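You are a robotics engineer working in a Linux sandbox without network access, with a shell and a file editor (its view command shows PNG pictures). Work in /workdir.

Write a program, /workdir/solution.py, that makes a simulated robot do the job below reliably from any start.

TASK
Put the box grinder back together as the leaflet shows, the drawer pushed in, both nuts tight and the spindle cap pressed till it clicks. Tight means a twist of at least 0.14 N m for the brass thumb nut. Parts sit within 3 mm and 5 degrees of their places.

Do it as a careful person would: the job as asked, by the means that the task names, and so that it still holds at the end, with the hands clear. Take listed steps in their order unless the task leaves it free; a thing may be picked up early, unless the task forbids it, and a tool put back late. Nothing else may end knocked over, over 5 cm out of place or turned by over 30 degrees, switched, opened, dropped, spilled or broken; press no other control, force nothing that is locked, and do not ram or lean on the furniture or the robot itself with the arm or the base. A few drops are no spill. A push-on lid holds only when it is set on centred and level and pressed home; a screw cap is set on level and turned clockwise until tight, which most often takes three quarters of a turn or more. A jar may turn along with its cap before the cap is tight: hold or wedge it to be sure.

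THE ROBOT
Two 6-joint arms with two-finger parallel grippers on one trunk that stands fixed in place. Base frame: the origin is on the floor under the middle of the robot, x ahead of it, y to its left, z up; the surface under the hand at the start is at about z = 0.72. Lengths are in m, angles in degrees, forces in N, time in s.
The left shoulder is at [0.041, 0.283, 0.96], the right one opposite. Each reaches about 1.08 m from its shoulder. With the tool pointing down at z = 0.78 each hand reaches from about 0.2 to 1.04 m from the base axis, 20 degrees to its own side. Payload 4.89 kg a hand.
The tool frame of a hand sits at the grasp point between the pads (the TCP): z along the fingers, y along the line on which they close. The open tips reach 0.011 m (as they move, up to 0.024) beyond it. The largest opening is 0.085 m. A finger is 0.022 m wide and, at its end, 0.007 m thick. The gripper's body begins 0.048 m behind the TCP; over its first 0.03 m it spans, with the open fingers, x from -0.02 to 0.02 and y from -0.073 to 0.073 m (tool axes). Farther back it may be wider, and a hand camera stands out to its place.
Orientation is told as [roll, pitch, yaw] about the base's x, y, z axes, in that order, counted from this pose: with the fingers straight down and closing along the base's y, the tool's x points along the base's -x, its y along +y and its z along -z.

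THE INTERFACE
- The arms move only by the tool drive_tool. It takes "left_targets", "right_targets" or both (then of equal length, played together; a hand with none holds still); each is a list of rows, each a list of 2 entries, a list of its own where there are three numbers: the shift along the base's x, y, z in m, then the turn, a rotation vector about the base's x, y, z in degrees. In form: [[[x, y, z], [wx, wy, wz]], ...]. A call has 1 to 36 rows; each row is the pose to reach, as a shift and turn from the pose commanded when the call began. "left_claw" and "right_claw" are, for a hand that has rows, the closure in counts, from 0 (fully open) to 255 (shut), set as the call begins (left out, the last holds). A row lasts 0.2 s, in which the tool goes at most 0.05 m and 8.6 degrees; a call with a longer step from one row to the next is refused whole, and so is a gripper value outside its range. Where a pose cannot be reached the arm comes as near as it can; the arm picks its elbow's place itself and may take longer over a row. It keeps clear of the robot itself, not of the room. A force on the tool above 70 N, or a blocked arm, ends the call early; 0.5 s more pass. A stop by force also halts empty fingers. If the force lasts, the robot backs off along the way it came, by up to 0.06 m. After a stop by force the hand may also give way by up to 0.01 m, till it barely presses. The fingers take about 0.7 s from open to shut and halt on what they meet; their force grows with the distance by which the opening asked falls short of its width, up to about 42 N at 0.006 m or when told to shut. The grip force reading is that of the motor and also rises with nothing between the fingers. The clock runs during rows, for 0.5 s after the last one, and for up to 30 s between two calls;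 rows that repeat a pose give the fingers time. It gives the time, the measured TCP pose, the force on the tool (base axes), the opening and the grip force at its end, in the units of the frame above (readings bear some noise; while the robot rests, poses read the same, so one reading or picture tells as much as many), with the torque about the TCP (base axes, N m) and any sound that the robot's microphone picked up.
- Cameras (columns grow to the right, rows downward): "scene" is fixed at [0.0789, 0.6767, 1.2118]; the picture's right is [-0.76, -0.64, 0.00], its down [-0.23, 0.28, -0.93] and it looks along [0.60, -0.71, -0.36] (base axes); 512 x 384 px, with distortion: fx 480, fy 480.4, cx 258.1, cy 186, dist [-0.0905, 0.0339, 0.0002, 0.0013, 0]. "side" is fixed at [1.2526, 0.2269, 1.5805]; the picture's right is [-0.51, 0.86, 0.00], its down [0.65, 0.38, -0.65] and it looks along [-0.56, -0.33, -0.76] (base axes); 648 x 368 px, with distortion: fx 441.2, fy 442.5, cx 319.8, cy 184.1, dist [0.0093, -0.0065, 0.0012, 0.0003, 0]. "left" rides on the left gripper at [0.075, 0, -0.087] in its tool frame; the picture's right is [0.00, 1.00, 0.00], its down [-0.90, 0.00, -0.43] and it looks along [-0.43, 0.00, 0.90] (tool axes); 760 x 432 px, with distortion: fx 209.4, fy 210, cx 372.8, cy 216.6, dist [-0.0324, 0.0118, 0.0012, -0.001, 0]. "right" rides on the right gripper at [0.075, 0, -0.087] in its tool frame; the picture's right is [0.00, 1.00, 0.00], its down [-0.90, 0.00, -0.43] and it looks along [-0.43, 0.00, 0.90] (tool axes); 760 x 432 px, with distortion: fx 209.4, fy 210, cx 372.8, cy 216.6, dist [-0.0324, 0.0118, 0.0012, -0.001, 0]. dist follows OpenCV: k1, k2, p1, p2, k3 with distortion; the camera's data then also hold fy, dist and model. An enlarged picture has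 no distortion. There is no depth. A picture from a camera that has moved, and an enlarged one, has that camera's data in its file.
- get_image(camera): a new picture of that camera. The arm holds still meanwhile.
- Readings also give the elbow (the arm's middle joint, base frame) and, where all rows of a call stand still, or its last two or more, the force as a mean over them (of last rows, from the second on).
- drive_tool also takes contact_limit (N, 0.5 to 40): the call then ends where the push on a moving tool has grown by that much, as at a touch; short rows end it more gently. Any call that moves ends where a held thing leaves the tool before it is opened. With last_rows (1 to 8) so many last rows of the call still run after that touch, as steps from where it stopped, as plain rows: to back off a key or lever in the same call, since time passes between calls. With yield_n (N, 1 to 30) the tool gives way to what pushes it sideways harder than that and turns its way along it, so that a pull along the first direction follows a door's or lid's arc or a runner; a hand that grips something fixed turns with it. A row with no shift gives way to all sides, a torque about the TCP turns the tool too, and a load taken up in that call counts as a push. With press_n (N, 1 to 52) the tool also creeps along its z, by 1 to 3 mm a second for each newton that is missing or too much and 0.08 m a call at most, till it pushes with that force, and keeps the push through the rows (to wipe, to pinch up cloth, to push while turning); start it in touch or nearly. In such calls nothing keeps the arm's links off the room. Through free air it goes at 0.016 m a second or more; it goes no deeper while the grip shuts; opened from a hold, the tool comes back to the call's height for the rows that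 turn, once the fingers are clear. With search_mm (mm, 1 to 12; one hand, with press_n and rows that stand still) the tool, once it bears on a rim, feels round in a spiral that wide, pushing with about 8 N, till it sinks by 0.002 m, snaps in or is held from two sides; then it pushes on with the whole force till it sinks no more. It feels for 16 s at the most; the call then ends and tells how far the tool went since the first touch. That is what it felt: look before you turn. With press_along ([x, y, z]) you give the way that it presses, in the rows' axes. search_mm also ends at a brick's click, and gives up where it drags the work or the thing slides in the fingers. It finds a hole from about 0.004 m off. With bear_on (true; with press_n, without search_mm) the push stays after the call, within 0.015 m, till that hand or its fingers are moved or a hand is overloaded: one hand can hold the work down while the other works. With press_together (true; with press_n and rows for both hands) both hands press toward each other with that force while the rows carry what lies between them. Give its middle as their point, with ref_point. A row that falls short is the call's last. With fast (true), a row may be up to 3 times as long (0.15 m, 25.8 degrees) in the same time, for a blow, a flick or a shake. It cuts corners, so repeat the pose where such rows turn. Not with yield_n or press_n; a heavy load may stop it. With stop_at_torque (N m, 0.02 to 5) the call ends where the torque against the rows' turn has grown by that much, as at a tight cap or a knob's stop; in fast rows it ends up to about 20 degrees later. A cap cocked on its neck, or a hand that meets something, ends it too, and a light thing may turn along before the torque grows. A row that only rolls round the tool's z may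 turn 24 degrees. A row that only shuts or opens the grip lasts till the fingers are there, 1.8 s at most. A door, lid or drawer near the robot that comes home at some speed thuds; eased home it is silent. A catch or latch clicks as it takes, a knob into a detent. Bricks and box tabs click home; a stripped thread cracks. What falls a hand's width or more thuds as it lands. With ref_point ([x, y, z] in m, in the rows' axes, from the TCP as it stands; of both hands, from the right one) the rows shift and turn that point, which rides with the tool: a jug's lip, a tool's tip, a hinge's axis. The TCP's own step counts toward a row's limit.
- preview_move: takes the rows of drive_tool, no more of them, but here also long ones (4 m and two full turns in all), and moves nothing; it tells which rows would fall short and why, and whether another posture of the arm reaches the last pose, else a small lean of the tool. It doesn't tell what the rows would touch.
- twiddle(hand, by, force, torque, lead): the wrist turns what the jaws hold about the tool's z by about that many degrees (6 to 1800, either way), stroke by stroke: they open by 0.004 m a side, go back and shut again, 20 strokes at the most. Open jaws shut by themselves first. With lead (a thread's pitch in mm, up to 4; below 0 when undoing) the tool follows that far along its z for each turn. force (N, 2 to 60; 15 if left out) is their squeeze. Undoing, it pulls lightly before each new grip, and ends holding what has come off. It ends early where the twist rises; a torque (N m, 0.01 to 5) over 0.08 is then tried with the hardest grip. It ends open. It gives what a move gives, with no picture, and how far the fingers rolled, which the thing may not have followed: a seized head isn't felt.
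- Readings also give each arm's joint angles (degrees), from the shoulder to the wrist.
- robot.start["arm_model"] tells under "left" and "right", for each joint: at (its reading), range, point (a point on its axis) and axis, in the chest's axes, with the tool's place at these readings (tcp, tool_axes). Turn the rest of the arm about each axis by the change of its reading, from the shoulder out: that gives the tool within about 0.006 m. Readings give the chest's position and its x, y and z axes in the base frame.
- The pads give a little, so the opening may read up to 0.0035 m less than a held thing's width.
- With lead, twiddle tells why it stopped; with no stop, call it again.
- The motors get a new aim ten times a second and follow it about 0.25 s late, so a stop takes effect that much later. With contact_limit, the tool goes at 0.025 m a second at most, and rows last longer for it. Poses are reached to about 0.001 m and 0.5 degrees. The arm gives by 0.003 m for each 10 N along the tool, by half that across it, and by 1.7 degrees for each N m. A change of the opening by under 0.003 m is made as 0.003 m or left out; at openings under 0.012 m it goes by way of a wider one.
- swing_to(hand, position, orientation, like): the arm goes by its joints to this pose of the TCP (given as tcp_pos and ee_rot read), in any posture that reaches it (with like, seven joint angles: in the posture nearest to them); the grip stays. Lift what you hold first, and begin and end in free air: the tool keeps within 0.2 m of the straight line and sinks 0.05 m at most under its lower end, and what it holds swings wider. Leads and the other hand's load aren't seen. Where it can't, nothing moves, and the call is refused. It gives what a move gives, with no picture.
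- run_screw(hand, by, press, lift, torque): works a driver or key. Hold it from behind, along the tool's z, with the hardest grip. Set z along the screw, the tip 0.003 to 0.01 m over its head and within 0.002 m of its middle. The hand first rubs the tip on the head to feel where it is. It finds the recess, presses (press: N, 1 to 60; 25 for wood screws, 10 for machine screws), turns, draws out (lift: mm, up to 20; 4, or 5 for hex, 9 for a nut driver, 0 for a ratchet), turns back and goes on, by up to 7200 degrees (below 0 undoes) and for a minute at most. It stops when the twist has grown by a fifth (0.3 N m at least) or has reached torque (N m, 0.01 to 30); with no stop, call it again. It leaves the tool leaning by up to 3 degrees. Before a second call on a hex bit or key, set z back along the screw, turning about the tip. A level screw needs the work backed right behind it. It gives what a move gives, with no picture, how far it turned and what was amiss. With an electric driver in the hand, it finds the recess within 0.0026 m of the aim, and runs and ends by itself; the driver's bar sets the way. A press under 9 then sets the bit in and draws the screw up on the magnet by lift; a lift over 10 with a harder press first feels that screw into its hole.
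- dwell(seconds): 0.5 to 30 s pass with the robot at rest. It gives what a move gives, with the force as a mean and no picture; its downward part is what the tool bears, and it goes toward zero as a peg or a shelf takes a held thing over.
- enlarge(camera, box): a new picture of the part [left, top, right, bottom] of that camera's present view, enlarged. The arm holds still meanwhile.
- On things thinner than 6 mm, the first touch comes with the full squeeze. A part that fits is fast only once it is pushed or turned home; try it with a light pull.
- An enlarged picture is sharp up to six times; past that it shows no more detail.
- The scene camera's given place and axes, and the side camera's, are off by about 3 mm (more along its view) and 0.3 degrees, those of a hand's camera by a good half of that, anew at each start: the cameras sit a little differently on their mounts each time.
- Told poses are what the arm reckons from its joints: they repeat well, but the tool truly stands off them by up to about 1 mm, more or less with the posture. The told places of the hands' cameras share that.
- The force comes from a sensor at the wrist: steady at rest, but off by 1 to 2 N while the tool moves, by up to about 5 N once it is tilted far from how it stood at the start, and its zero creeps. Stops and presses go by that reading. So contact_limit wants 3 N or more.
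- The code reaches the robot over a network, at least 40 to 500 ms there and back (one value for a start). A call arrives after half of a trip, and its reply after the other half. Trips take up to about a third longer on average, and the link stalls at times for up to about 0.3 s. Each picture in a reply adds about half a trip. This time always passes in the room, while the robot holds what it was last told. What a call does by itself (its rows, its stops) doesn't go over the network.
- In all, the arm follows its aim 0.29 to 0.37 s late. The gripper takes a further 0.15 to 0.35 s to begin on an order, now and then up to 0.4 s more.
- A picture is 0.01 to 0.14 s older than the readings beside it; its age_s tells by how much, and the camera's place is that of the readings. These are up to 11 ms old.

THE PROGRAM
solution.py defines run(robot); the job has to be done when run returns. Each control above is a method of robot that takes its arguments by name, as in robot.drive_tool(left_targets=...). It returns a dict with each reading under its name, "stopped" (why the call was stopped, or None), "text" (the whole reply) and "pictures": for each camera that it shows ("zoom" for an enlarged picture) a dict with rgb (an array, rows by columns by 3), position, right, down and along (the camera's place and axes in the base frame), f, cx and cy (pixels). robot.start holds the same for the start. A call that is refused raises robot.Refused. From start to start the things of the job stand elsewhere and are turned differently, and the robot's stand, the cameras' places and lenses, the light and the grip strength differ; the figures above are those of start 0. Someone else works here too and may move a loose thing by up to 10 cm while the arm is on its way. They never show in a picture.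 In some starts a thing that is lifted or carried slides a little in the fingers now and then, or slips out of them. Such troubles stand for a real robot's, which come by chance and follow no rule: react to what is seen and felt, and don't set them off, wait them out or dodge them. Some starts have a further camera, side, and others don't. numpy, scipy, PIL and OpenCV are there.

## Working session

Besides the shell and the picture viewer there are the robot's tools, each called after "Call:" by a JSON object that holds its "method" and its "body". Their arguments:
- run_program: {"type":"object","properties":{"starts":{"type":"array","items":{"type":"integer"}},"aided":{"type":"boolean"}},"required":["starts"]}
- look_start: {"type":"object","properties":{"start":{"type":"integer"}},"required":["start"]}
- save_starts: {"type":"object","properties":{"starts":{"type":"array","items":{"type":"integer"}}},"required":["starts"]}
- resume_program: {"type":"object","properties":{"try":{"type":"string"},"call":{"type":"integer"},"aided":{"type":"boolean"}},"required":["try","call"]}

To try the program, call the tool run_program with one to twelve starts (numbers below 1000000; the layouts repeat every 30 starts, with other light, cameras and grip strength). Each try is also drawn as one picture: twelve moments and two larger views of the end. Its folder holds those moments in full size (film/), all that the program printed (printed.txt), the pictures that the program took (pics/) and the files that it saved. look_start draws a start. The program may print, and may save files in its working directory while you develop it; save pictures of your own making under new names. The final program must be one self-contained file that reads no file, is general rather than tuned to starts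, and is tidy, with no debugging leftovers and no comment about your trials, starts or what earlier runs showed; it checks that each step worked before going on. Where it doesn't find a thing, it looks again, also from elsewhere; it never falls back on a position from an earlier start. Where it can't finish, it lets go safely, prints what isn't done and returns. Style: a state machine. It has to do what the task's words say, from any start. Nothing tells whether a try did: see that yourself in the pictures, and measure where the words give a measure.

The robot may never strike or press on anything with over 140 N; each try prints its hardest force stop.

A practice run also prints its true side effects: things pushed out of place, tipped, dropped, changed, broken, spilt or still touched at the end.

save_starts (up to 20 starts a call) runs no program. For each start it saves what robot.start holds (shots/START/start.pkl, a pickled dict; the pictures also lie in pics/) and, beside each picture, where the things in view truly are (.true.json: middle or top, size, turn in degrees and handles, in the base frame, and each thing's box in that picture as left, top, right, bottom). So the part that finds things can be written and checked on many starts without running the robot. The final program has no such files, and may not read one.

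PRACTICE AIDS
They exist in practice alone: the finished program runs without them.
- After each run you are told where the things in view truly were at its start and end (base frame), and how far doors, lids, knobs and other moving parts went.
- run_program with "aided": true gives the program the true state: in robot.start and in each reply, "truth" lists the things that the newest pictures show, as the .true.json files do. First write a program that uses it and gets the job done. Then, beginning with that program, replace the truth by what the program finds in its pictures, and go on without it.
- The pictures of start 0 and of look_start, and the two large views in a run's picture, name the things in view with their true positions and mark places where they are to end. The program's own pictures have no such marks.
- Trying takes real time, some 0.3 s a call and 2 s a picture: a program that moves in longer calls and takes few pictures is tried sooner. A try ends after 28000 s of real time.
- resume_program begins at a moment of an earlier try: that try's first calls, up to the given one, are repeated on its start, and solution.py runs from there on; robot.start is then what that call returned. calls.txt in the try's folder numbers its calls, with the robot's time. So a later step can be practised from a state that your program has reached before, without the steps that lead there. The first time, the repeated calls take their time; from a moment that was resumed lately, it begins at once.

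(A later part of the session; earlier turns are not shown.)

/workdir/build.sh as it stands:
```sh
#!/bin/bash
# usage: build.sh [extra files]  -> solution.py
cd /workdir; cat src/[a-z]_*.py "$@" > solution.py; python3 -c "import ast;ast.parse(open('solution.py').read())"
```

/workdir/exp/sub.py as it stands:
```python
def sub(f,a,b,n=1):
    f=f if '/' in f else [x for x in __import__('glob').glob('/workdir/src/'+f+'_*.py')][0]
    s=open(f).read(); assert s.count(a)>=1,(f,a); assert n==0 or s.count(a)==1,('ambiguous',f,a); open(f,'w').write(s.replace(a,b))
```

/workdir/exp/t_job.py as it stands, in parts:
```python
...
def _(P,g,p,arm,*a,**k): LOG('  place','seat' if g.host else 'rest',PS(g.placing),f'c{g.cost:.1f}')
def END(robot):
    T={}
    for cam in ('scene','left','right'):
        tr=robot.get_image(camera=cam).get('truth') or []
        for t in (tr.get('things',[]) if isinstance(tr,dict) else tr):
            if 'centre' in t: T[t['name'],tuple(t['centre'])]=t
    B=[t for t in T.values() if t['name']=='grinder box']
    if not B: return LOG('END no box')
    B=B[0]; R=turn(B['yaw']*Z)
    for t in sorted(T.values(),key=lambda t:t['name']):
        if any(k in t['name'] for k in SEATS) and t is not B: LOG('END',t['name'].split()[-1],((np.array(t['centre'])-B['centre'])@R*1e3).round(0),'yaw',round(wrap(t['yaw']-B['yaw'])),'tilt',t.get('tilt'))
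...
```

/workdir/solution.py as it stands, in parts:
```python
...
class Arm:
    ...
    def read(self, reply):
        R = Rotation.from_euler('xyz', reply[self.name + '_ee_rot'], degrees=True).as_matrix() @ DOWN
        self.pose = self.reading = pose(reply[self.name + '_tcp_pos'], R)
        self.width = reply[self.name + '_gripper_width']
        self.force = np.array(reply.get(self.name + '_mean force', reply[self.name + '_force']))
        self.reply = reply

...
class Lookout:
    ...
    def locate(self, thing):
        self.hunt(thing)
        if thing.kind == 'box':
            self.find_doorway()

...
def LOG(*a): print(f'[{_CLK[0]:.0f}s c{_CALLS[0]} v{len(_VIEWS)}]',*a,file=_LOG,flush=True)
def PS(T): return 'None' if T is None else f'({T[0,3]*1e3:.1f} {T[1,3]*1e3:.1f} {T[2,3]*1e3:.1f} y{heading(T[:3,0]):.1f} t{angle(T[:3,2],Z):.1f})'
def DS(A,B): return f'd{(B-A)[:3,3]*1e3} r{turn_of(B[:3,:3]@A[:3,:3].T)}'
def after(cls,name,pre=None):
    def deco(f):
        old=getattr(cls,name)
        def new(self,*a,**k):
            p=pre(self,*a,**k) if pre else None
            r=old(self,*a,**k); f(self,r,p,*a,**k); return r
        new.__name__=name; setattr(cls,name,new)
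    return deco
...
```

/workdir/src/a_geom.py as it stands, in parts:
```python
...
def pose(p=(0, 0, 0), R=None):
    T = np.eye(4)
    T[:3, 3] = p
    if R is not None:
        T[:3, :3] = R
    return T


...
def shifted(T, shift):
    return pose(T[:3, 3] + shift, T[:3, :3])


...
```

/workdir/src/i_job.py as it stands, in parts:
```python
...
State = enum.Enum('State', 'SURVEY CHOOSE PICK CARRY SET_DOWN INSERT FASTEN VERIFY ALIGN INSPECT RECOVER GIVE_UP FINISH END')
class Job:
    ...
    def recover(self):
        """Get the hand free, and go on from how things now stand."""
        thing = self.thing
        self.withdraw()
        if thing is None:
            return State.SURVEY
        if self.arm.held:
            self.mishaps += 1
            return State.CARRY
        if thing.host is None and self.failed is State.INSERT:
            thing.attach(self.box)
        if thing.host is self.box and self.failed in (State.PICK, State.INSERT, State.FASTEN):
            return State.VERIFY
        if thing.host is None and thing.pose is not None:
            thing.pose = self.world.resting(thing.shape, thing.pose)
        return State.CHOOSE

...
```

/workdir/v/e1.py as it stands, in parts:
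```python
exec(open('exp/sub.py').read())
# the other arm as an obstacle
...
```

```bash
cd /workdir && python3 - <<'E'
import re
exec(open('exp/sub.py').read())
s=open('src/i_job.py').read(); s=re.sub(r"\n +LOG\(.*","",s); open('src/i_job.py','w').write(s)
sub('i',"""            return State.SURVEY
        if self.arm.held:
""","""            return State.SURVEY
        if self.box.pose is None:
            self.lookout.locate(self.box)
        if self.arm.held:
""")
s=open('src/a_geom.py').read()
open('src/a_geom.py','w').write('''"""Put the box grinder together as its leaflet shows: drawer, burr ring, spindle, hopper, two nuts, crank and cap.

The hand cameras find each part by matching a model of its shape and colours to their pictures. A planner picks a grip
with which the part can be put in; a part that lies badly is first set down in a better attitude, and a box that stands
badly is first shifted. The part is measured again between the fingers, put in by touch, fastened, and looked at in its
place. The class Job, at the end of this file, is the state machine that leads through these steps.
"""

'''+s)
sub('exp/t_job.py',"def END(robot):","""@after(Job,'shortfall')
def _(J,r,p): LOG('short',J.thing.name,DS(J.goal.pose(),J.thing.pose),J.arm.force)
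_sits=sits
def sits(thing): r=_sits(thing); LOG('placed',thing.name,r,PS(thing.placing)); return r
@after(Arm,'roll')
def _(arm,r,p,T,end,opening,**k):
    if k: LOG('stroke',end,r,arm.force,arm.width)
def END(robot):""")
E
./build.sh; python3 -m pyflakes solution.py 2>&1 | head; python3 - <<'E'
import ast,re,collections
src=open('/workdir/solution.py').read(); t=ast.parse(src)
names=[]
for n in ast.walk(t):
    if isinstance(n,(ast.FunctionDef,ast.ClassDef)): names.append(n.name)
    if isinstance(n,ast.Attribute) and isinstance(n.ctx,ast.Store): names.append(n.attr)
    if isinstance(n,ast.Name) and isinstance(n.ctx,ast.Store): names.append(n.id)
    if isinstance(n,ast.alias): names.append(n.asname or n.name)
print('used once:',[n for n in set(names) if len(re.findall(r'\b'+n+r'\b',src))<2])
for f in ast.walk(t):
    if isinstance(f,ast.FunctionDef):
        st={n.id for n in ast.walk(f) if isinstance(n,ast.Name) and isinstance(n.ctx,ast.Store)}|{a.arg for a in f.args.args}
        ld={n.id for n in ast.walk(f) if isinstance(n,ast.Name) and isinstance(n.ctx,ast.Load)}
        if st-ld-{'_','self'}: print(f.name,st-ld-{'_','self'})
print('long lines',collections.Counter(len(l)//10*10 for l in src.splitlines() if len(l)>120))
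E
grep -n "#" solution.py | grep -v "# ---" | cut -c1-170
```

```text
python3.13: No module named pyflakes
used once: ['verify', 'insert', 'recover', 'choose', 'carry', 'fasten', 'set_down', 'align', 'give_up', '__getitem__', 'finish']
long lines Counter({120: 50, 130: 21})
110:        self.blocks, self.block_stuff = [], []      # corners lo, hi
111:        self.bands, self.band_stuff = [], []        # cone surfaces: origin, axis, r0, h0, r1, h1, gap
112:        self.turned = []                            # origin, axis, profile
113:        self.lines = []                             # points, tangents, outward directions
325:# mean and spread of each material's log(red / green), log(green / blue) and log(green), against the work board's
331:BOX_FLOOR, BOX_TOP, BOSS_TOP, STUD_TOP = 9.8, 67.0, 76.9, 93.0      # heights above the box's foot, mm
332:KNOB_END, CAP_HEIGHT = 57.8, 16.2                                   # from the drawer's and the cap's origin, mm
333:STUD = 48.0                                                         # the studs stand at +-(STUD, STUD)
435:# the ways in which a part can lie: its direction that points up, and after how many degrees of turning it looks the same
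688:        self.neighbour = self.bones(self.parking) * [1, -1, 1]      # the other arm, which is parked while this one works
691:        self.aim = self.pose                    # the pose last commanded, around which the tool comes to rest
693:        self.mount = self.told_mounts[0]        # the camera in the tool frame
694:        self.tint = None                        # the colour of the work board in its pictures
695:        self.held = None                        # the thing between the fingers
856:WORK_MARGIN = .30       # the leaflet and the cloth are looked for within this distance of the board
857:SIDE_ROOM = .26         # the arms keep this near the board's ends, unless they are high enough to clear furniture
858:FURNITURE_HEIGHT = .22  # over the table
866:        self.host = None        # the arm that holds it, or the box that it is part of
867:        self.placing = None     # its pose in the host's frame, or in the base frame
868:        self.fast = False       # it has been pushed, turned or pressed home
869:        self.done = False       # it has been seen to sit in its place
895:        self.board = None                   # the pose of the work board's top
896:        self.clutter = np.zeros((0, 3))     # points on the cloth beside the board
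1205:CONFIRMED = collections.defaultdict(lambda: .55, cap=.33)     # the merit that a thing needs in close views
1206:SEEN = collections.defaultdict(lambda: .56, hopper=.8, ring=.72, cap=.5)    # the share of its edges that has to show
1207:TURNABLE = ('ring', 'hopper', 'crank')      # parts that may roll round their upright axis, and look different then
1464:# Where a part may be pinched: a point and the width there, the turns of the closing line about the part's z,
1465:# and how far the finger tips reach past the point (mm, degrees).
1476:LOOKS_ALIKE = dict(box=360, drawer=360, ring=180, spindle=15, hopper=180, nut=15, crank=360, cap=15)    # after this turn
1478:# For a part that can't be laid on its side once it lies upside down: its directions that point up
1479:# when it leans far enough to topple there.
1482:# Where a part belongs in the box's frame, at which turns, and the way in; how far out it first touches, how far out
1483:# it is clear of everything, and how far out it may be let go (mm); how much the tool may lean from its axis (degrees).
1491:MOST_TILT = 62          # of the tool, from pointing down
1492:MOST_SWEEP = 160        # of the wrist in one stroke
1549:        self.hemmed_in = []     # parts that can't be gripped, perhaps for the box
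1776:FASTENED = ('drawer', 'nut', 'cap')     # parts that need more than being set in their places
1777:MOST_EFFORTS = 14       # picks and troubles with any one part
1778:PITCH = 1.0             # of the studs' thread, mm
1779:RING_NUDGE = MM * np.array([-.4, .3, 0])      # where the collar's bore lies from where the hand's camera sees it, in the tool frame
1781:NUT_LOOSE = .026        # the opening at which the fingers go round a nut, clear of the hopper
1795:        self.clear = None       # while the hand is among things, the free pose that it came from
1796:        self.failed = None      # the state in which the last trouble came up
1798:        self.shunned = []       # holds that did not work, each with the place where the part then was
1799:        self.mishaps = 0        # with the present grip
1800:        self.aligned = False    # the crank has been seen to point the way that the leaflet shows
2076:        arm.move(shifted(arm.aim, .02 * Z), speed=.05)      # the arm has given under the push, so this falls short
```

```bash
cd /workdir && ./build.sh && wc solution.py && python -c "import ast;ast.parse(open('solution.py').read())"
```

```text
  2158  14140 112433 solution.py
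```

Call:
{"method": "run_program", "body": {"starts": [120,121,122,123,124,125,126,127,128,129]}}

```text
start 120: the program ran to its end; ended at 799 s after 445 calls; force stops 0; side effects: none; picture: runs/033_start120/film.png
truly, at the start (base frame, m): grinder box middle [0.677, -0.042, 0.775], turned -23.0 degrees; grounds drawer middle [0.554, -0.185, 0.749], turned -88.0 degrees; burr ring middle [0.555, 0.205, 0.735], turned -66.0 degrees; burr spindle middle [0.878, -0.105, 0.764], turned 61.0 degrees; grinder hopper middle [0.775, 0.275, 0.751], turned 0.0 degrees; grinder crank middle [0.873, -0.304, 0.732], turned 73.0 degrees; brass thumb nut middle [0.672, -0.263, 0.736], turned -78.0 degrees; brass thumb nut middle [0.677, -0.199, 0.736], turned 132.0 degrees; spindle cap middle [0.784, -0.273, 0.737], turned 165.0 degrees; grey work board middle [0.715, 0.03, 0.73], turned -90.0 degrees; blue shorts middle [0.826, 0.483, 0.752], its own corners (two of the hem, then the upper outer ends) [[0.813, 0.437, 0.721], [0.939, 0.449, 0.721], [0.944, 0.557, 0.726], [0.813, 0.583, 0.723]], the middle of its top edge [0.903, 0.508, 0.721], 18% lying open
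truly, at the end (base frame, m): grinder box middle [0.677, -0.03, 0.775], turned -38.0 degrees; grounds drawer middle [0.663, -0.048, 0.761], turned -38.0 degrees; burr ring middle [0.677, -0.03, 0.807], turned -38.0 degrees; burr spindle middle [0.677, -0.03, 0.832], turned 52.0 degrees; grinder hopper middle [0.677, -0.03, 0.829], turned 7.0 degrees; grinder crank middle [0.706, -0.053, 0.865], turned -38.0 degrees; brass thumb nut middle [0.744, -0.022, 0.818], turned -69.0 degrees; brass thumb nut middle [0.609, -0.038, 0.818], turned 127.0 degrees; spindle cap middle [0.677, -0.03, 0.874], turned 174.0 degrees; sandwich press switch middle [0.62, -0.709, 0.928], turned to -7.0 degrees (shut -7.0, open 7.0)
truly, parts that move: sandwich press switch turns from -7 (shut) to 7 (open) degrees: -7 at the start, -7 to -7 on the way, -7 at the end; sandwich press plate turns from 0 (shut) to 100 (open) degrees: -0 at the start, -0 to -0 on the way, -0 at the end
pick: the cap is no longer where it was
the grinder is together

start 121: the program ran to its end; ended at 762 s after 368 calls; force stops 0; side effects: none; picture: runs/033_start121/film.png
truly, at the start (base frame, m): grinder box middle [0.732, -0.114, 0.775], turned 172.0 degrees; grounds drawer middle [0.662, 0.035, 0.75], turned -11.0 degrees; burr ring middle [0.698, 0.229, 0.739], turned 70.0 degrees; burr spindle middle [0.908, -0.205, 0.772], turned 37.0 degrees; grinder hopper middle [0.883, 0.209, 0.751], turned -1.0 degrees; grinder crank middle [0.796, -0.339, 0.744], turned 147.0 degrees; brass thumb nut middle [0.757, -0.232, 0.736], turned 124.0 degrees; brass thumb nut middle [0.727, -0.292, 0.736], turned 176.0 degrees; spindle cap middle [0.877, -0.337, 0.737], turned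 86.0 degrees
truly, at the end (base frame, m): grinder box middle [0.732, -0.114, 0.775], turned 172.0 degrees; grounds drawer middle [0.735, -0.092, 0.761], turned 172.0 degrees; burr ring middle [0.732, -0.114, 0.807], turned -8.0 degrees; burr spindle middle [0.732, -0.114, 0.832], turned -8.0 degrees; grinder hopper middle [0.732, -0.114, 0.829], turned 37.0 degrees; grinder crank middle [0.695, -0.109, 0.865], turned 172.0 degrees; brass thumb nut middle [0.787, -0.073, 0.818], turned 88.0 degrees; brass thumb nut middle [0.678, -0.155, 0.818], turned 176.0 degrees; spindle cap middle [0.731, -0.114, 0.874], turned 47.0 degrees
truly, parts that move: sandwich press switch turns from -7 (shut) to 7 (open) degrees: -7 at the start, -7 to -7 on the way, -7 at the end; kitchen scale tare button slides from 0 (shut) to 2 (open) mm: -0 at the start, -0 to -0 on the way, -0 at the end
verify: the second nut is not yet home
the grinder is together

start 122: the program ran to its end; ended at 1000 s after 420 calls; force stops 0; side effects: none; picture: runs/033_start122/film.png
truly, at the start (base frame, m): grinder box middle [0.773, 0.013, 0.775], turned 173.0 degrees; grounds drawer middle [0.725, -0.219, 0.751], turned 168.0 degrees; burr ring middle [0.631, 0.083, 0.739], turned -99.0 degrees; burr spindle middle [0.942, -0.16, 0.764], turned 156.0 degrees; grinder hopper middle [0.825, 0.175, 0.751], turned 0.0 degrees; grinder crank middle [0.871, -0.351, 0.744], turned -106.0 degrees; brass thumb nut middle [0.66, -0.357, 0.736], turned 65.0 degrees; brass thumb nut middle [0.733, -0.387, 0.73], turned 156.0 degrees; spindle cap middle [0.802, -0.36, 0.737], turned 143.0 degrees; blue shorts middle [0.876, 0.383, 0.752], its own corners (two of the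 hem, then the upper outer ends) [[0.863, 0.337, 0.721], [0.989, 0.349, 0.721], [0.994, 0.457, 0.726], [0.863, 0.483, 0.723]], the middle of its top edge [0.953, 0.408, 0.721], 18% lying open
truly, at the end (base frame, m): grinder box middle [0.77, -0.008, 0.775], turned -82.0 degrees; grounds drawer middle [0.748, -0.011, 0.761], turned -82.0 degrees; burr ring middle [0.77, -0.008, 0.807], turned -82.0 degrees; burr spindle middle [0.77, -0.008, 0.832], turned -172.0 degrees; grinder hopper middle [0.77, -0.008, 0.829], turned -37.0 degrees; grinder crank middle [0.775, -0.045, 0.865], turned -82.0 degrees; brass thumb nut middle [0.716, 0.033, 0.818], turned 79.0 degrees; brass thumb nut middle [0.824, -0.049, 0.818], turned -127.0 degrees; spindle cap middle [0.77, -0.008, 0.874], turned -176.0 degrees
truly, parts that move: sandwich press switch turns from -7 (shut) to 7 (open) degrees: -7 at the start, -7 to -7 on the way, -7 at the end
insert: the ring has slid in the fingers
pick: the hopper is no longer where it was
insert: the crank has slid in the fingers
insert: the crank has slid in the fingers
the grinder is together

start 123: the program ran to its end; ended at 777 s after 414 calls; force stops 0; side effects: none; picture: runs/033_start123/film.png
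truly, at the start (base frame, m): grinder box middle [0.689, -0.013, 0.775], turned 77.0 degrees; grounds drawer middle [0.606, -0.146, 0.749], turned -91.0 degrees; burr ring middle [0.611, 0.133, 0.737], turned 45.0 degrees; burr spindle middle [0.944, 0.024, 0.764], turned 5.0 degrees; grinder hopper middle [0.825, 0.275, 0.751], turned 0.0 degrees; grinder crank middle [0.906, -0.185, 0.744], turned -112.0 degrees; brass thumb nut middle [0.72, -0.337, 0.727], turned 77.0 degrees; brass thumb nut middle [0.807, -0.323, 0.727], turned -179.0 degrees; spindle cap middle [0.864, -0.271, 0.737], turned 142.0 degrees; grey work board middle [0.765, 0.03, 0.73], turned -90.0 degrees
truly, at the end (base frame, m): grinder box middle [0.693, 0.016, 0.775], turned 18.0 degrees; grounds drawer middle [0.7, -0.005, 0.761], turned 18.0 degrees; burr ring middle [0.693, 0.016, 0.807], turned 18.0 degrees; burr spindle middle [0.693, 0.016, 0.832], turned 17.0 degrees; grinder hopper middle [0.693, 0.016, 0.829], turned -118.0 degrees; grinder crank middle [0.729, 0.027, 0.865], turned 17.0 degrees; brass thumb nut middle [0.724, 0.076, 0.818], turned 96.0 degrees; brass thumb nut middle [0.661, -0.045, 0.818], turned -176.0 degrees; spindle cap middle [0.693, 0.016, 0.874], turned -167.0 degrees; sandwich press switch middle [0.67, -0.709, 0.928], turned to -7.0 degrees (shut -7.0, open 7.0)
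truly, parts that move: sandwich press switch turns from -7 (shut) to 7 (open) degrees: -7 at the start, -7 to -7 on the way, -7 at the end; sandwich press plate turns from 0 (shut) to 100 (open) degrees: -0 at the start, -0 to -0 on the way, -0 at the end
insert: the hopper has slid in the fingers
insert: the hopper has slid in the fingers
carry: the second nut has slipped out of the fingers
the grinder is together

start 124: the program ran to its end; ended at 712 s after 306 calls; force stops 0; side effects: none; picture: runs/033_start124/film.png
truly, at the start (base frame, m): grinder box middle [0.764, -0.006, 0.775], turned -2.0 degrees; grounds drawer middle [0.666, -0.162, 0.751], turned -114.0 degrees; burr ring middle [0.674, 0.227, 0.739], turned 108.0 degrees; burr spindle middle [0.936, 0.028, 0.772], turned 43.0 degrees; grinder hopper middle [0.875, 0.175, 0.751], turned 0.0 degrees; grinder crank middle [0.83, -0.4, 0.735], turned -159.0 degrees; brass thumb nut middle [0.743, -0.398, 0.731], turned 7.0 degrees; brass thumb nut middle [0.924, -0.389, 0.728], turned 2.0 degrees; spindle cap middle [0.897, -0.293, 0.737], turned -118.0 degrees
truly, at the end (base frame, m): grinder box middle [0.566, 0.171, 0.766], turned -3.0 degrees; grounds drawer middle [0.564, 0.149, 0.752], turned -3.0 degrees; burr ring middle [0.571, 0.118, 0.798], turned 163.0 degrees; burr spindle middle [0.936, 0.028, 0.772], turned 43.0 degrees; grinder hopper middle [0.875, 0.175, 0.751], turned 0.0 degrees; grinder crank middle [0.83, -0.4, 0.735], turned -159.0 degrees; brass thumb nut middle [0.743, -0.398, 0.731], turned 7.0 degrees; brass thumb nut middle [0.924, -0.389, 0.728], turned 2.0 degrees; spindle cap middle [0.897, -0.293, 0.737], turned -118.0 degrees
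truly, parts that move: sandwich press switch turns from -7 (shut) to 7 (open) degrees: -7 at the start, -7 to -7 on the way, -7 at the end; kitchen scale tare button slides from 0 (shut) to 2 (open) mm: -0 at the start, -0 to -0 on the way, -0 at the end; sandwich press plate turns from 0 (shut) to 100 (open) degrees: -0 at the start, -0 to -0 on the way, -0 at the end
insert: the drawer does not go in
insert: the ring has slid in the fingers
carry: the ring has slipped out of the fingers
choose: the ring was not found
not done: ring, spindle, hopper, first nut, second nut, crank, cap, the turn of the crank

start 125: the program ran to its end; ended at 874 s after 443 calls; force stops 0; side effects: none; picture: runs/033_start125/film.png
truly, at the start (base frame, m): grinder box middle [0.822, 0.108, 0.775], turned 145.0 degrees; grounds drawer middle [0.75, -0.065, 0.751], turned -88.0 degrees; burr ring middle [0.718, 0.273, 0.739], turned 77.0 degrees; burr spindle middle [1.028, 0.078, 0.728], turned 92.0 degrees; grinder hopper middle [0.861, 0.328, 0.751], turned 2.0 degrees; grinder crank middle [0.832, -0.245, 0.742], turned 89.0 degrees; brass thumb nut middle [0.933, -0.178, 0.736], turned 36.0 degrees; brass thumb nut middle [0.732, -0.205, 0.736], turned -19.0 degrees; spindle cap middle [0.892, -0.211, 0.737], turned 120.0 degrees
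truly, at the end (base frame, m): grinder box middle [0.754, 0.096, 0.775], turned -95.0 degrees; grounds drawer middle [0.732, 0.099, 0.761], turned -95.0 degrees; burr ring middle [0.754, 0.097, 0.807], turned 85.0 degrees; burr spindle middle [0.754, 0.096, 0.832], turned -95.0 degrees; grinder hopper middle [0.754, 0.097, 0.829], turned -50.0 degrees; grinder crank middle [0.751, 0.059, 0.865], turned -95.0 degrees; brass thumb nut middle [0.71, 0.148, 0.818], turned 38.0 degrees; brass thumb nut middle [0.798, 0.044, 0.818], turned -48.0 degrees; spindle cap middle [0.754, 0.096, 0.874], turned -156.0 degrees; sandwich press switch middle [0.72, -0.659, 0.928], turned to -7.0 degrees (shut -7.0, open 7.0)
truly, parts that move: sandwich press switch turns from -7 (shut) to 7 (open) degrees: -7 at the start, -7 to -7 on the way, -7 at the end; sandwich press plate turns from 0 (shut) to 100 (open) degrees: -0 at the start, -0 to -0 on the way, -0 at the end; kitchen scale tare button slides from 0 (shut) to 2 (open) mm: -0 at the start, -0 to -0 on the way, -0 at the end
carry: the spindle has slipped out of the fingers
the grinder is together

start 126: the program ran to its end; ended at 450 s after 219 calls; force stops 0; side effects: none; picture: runs/033_start126/film.png
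truly, at the start (base frame, m): grinder box middle [0.764, -0.046, 0.775], turned -29.0 degrees; grounds drawer middle [0.604, -0.271, 0.75], turned -123.0 degrees; burr ring middle [0.613, 0.069, 0.737], turned -63.0 degrees; burr spindle middle [0.984, -0.171, 0.728], turned 102.0 degrees; grinder hopper middle [0.825, 0.175, 0.751], turned 0.0 degrees; grinder crank middle [0.88, -0.341, 0.744], turned 73.0 degrees; brass thumb nut middle [0.72, -0.315, 0.736], turned -90.0 degrees; brass thumb nut middle [0.755, -0.297, 0.736], turned -95.0 degrees; spindle cap middle [0.809, -0.417, 0.728], turned -27.0 degrees; grey work board middle [0.765, -0.07, 0.73], turned -90.0 degrees; blue shorts middle [0.876, 0.384, 0.752], its own corners (two of the hem, then the upper outer ends) [[0.863, 0.337, 0.721], [0.989, 0.349, 0.721], [0.994, 0.458, 0.726], [0.863, 0.483, 0.723]], the middle of its top edge [0.953, 0.408, 0.721], 18% lying open
truly, at the end (base frame, m): grinder box middle [0.764, -0.046, 0.775], turned -29.0 degrees; grounds drawer middle [0.753, -0.065, 0.761], turned -29.0 degrees; burr ring middle [0.765, -0.046, 0.807], turned -29.0 degrees; burr spindle middle [0.984, -0.171, 0.728], turned 102.0 degrees; grinder hopper middle [0.825, 0.175, 0.751], turned 0.0 degrees; grinder crank middle [0.88, -0.341, 0.744], turned 73.0 degrees; brass thumb nut middle [0.72, -0.315, 0.736], turned -90.0 degrees; brass thumb nut middle [0.755, -0.297, 0.736], turned -95.0 degrees; spindle cap middle [0.809, -0.417, 0.728], turned -27.0 degrees
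truly, parts that move: sandwich press switch turns from -7 (shut) to 7 (open) degrees: -7 at the start, -7 to -7 on the way, -7 at the end; kitchen scale tare button slides from 0 (shut) to 2 (open) mm: -0 at the start, -0 to -0 on the way, -0 at the end; sandwich press plate turns from 0 (shut) to 100 (open) degrees: -0 at the start, -0 to -0 on the way, -0 at the end; mill crank turns from 0 (shut) to 360 (open) degrees: 0 at the start, 0 to 0 on the way, 0 at the end
pick: the drawer is no longer where it was
insert: the drawer has slid in the fingers
pick: the spindle is no longer where it was
pick: there is no way to take hold of the spindle
pick: the spindle is no longer where it was
pick: there is no way to take hold of the spindle
pick: there is no way to take hold of the spindle
pick: there is no way to take hold of the spindle
pick: there is no way to take hold of the spindle
pick: there is no way to take hold of the spindle
not done: spindle, hopper, first nut, second nut, crank, cap, the turn of the crank

start 127: the program ran to its end; ended at 854 s after 367 calls; force stops 0; side effects: none; picture: runs/033_start127/film.png
truly, at the start (base frame, m): grinder box middle [0.779, -0.006, 0.775], turned -180.0 degrees; grounds drawer middle [0.654, -0.21, 0.75], turned 13.0 degrees; burr ring middle [0.725, 0.208, 0.739], turned -163.0 degrees; burr spindle middle [0.94, 0.008, 0.772], turned 54.0 degrees; grinder hopper middle [0.858, 0.185, 0.751], turned 2.0 degrees; grinder crank middle [0.91, -0.312, 0.744], turned 52.0 degrees; brass thumb nut middle [0.719, -0.425, 0.727], turned -48.0 degrees; brass thumb nut middle [0.817, -0.431, 0.727], turned 79.0 degrees; spindle cap middle [0.912, -0.406, 0.728], turned -135.0 degrees
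truly, at the end (base frame, m): grinder box middle [0.78, -0.006, 0.775], turned -135.0 degrees; grounds drawer middle [0.764, 0.01, 0.761], turned -135.0 degrees; burr ring middle [0.78, -0.006, 0.807], turned -134.0 degrees; burr spindle middle [0.78, -0.006, 0.832], turned 45.0 degrees; grinder hopper middle [0.78, -0.006, 0.829], turned -89.0 degrees; grinder crank middle [0.753, -0.033, 0.865], turned -135.0 degrees; brass thumb nut middle [0.779, 0.062, 0.818], turned -24.0 degrees; brass thumb nut middle [0.78, -0.074, 0.818], turned 133.0 degrees; spindle cap middle [0.779, -0.006, 0.874], turned -131.0 degrees
truly, parts that move: sandwich press switch turns from -7 (shut) to 7 (open) degrees: -7 at the start, -7 to -7 on the way, -7 at the end; sandwich press plate turns from 0 (shut) to 100 (open) degrees: -0 at the start, -0 to -0 on the way, -0 at the end
the grinder is together

start 128: the program ran to its end; ended at 844 s after 399 calls; force stops 0; side effects: none; picture: runs/033_start128/film.png
truly, at the start (base frame, m): grinder box middle [0.855, -0.14, 0.775], turned 109.0 degrees; grounds drawer middle [0.712, -0.302, 0.751], turned 53.0 degrees; burr ring middle [0.836, -0.009, 0.739], turned -23.0 degrees; burr spindle middle [1.044, -0.228, 0.764], turned 136.0 degrees; grinder hopper middle [0.925, 0.125, 0.751], turned 0.0 degrees; grinder crank middle [0.842, -0.476, 0.735], turned -164.0 degrees; brass thumb nut middle [0.869, -0.417, 0.736], turned -107.0 degrees; brass thumb nut middle [0.814, -0.412, 0.736], turned 64.0 degrees; spindle cap middle [0.917, -0.351, 0.737], turned -54.0 degrees
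truly, at the end (base frame, m): grinder box middle [0.645, -0.119, 0.766], turned 94.0 degrees; grounds drawer middle [0.668, -0.117, 0.752], turned 94.0 degrees; burr ring middle [0.645, -0.119, 0.798], turned -86.0 degrees; burr spindle middle [0.645, -0.119, 0.823], turned 94.0 degrees; grinder hopper middle [0.645, -0.119, 0.82], turned -41.0 degrees; grinder crank middle [0.642, -0.082, 0.856], turned 94.0 degrees; brass thumb nut middle [0.697, -0.163, 0.809], turned -104.0 degrees; brass thumb nut middle [0.594, -0.075, 0.809], turned 72.0 degrees; spindle cap middle [0.645, -0.119, 0.865], turned -95.0 degrees
truly, parts that move: sandwich press switch turns from -7 (shut) to 7 (open) degrees: -7 at the start, -7 to -7 on the way, -7 at the end; sandwich press plate turns from 0 (shut) to 100 (open) degrees: -0 at the start, -0 to -0 on the way, -0 at the end
insert: the drawer has slid in the fingers
the grinder is together

start 129: the program ran to its end; ended at 903 s after 465 calls; force stops 0; side effects: none; picture: runs/033_start129/film.png
truly, at the start (base frame, m): grinder box middle [0.755, 0.007, 0.775], turned 76.0 degrees; grounds drawer middle [0.691, -0.228, 0.751], turned -169.0 degrees; burr ring middle [0.628, -0.101, 0.739], turned -169.0 degrees; burr spindle middle [0.942, 0.062, 0.764], turned 81.0 degrees; grinder hopper middle [0.825, 0.175, 0.751], turned 0.0 degrees; grinder crank middle [0.883, -0.297, 0.744], turned -90.0 degrees; brass thumb nut middle [0.747, -0.432, 0.727], turned -48.0 degrees; brass thumb nut middle [0.722, -0.368, 0.736], turned 35.0 degrees; spindle cap middle [0.84, -0.352, 0.737], turned -25.0 degrees; grey work board middle [0.765, -0.07, 0.73], turned -90.0 degrees
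truly, at the end (base frame, m): grinder box middle [0.741, -0.008, 0.775], turned 61.0 degrees; grounds drawer middle [0.76, -0.018, 0.761], turned 61.0 degrees; burr ring middle [0.741, -0.008, 0.807], turned -118.0 degrees; burr spindle middle [0.741, -0.008, 0.832], turned 60.0 degrees; grinder hopper middle [0.741, -0.008, 0.829], turned -74.0 degrees; grinder crank middle [0.76, 0.025, 0.865], turned 60.0 degrees; brass thumb nut middle [0.721, 0.057, 0.818], turned 3.0 degrees; brass thumb nut middle [0.76, -0.073, 0.818], turned 80.0 degrees; spindle cap middle [0.741, -0.007, 0.874], turned -3.0 degrees
truly, parts that move: sandwich press switch turns from -7 (shut) to 7 (open) degrees: -7 at the start, -7 to -7 on the way, -7 at the end; kitchen scale tare button slides from 0 (shut) to 2 (open) mm: -0 at the start, -0 to -0 on the way, -0 at the end; sandwich press plate turns from 0 (shut) to 100 (open) degrees: -0 at the start, -0 to -0 on the way, -0 at the end
carry: the drawer has slipped out of the fingers
pick: the drawer is no longer where it was
carry: the first nut has slipped out of the fingers
the grinder is together
```

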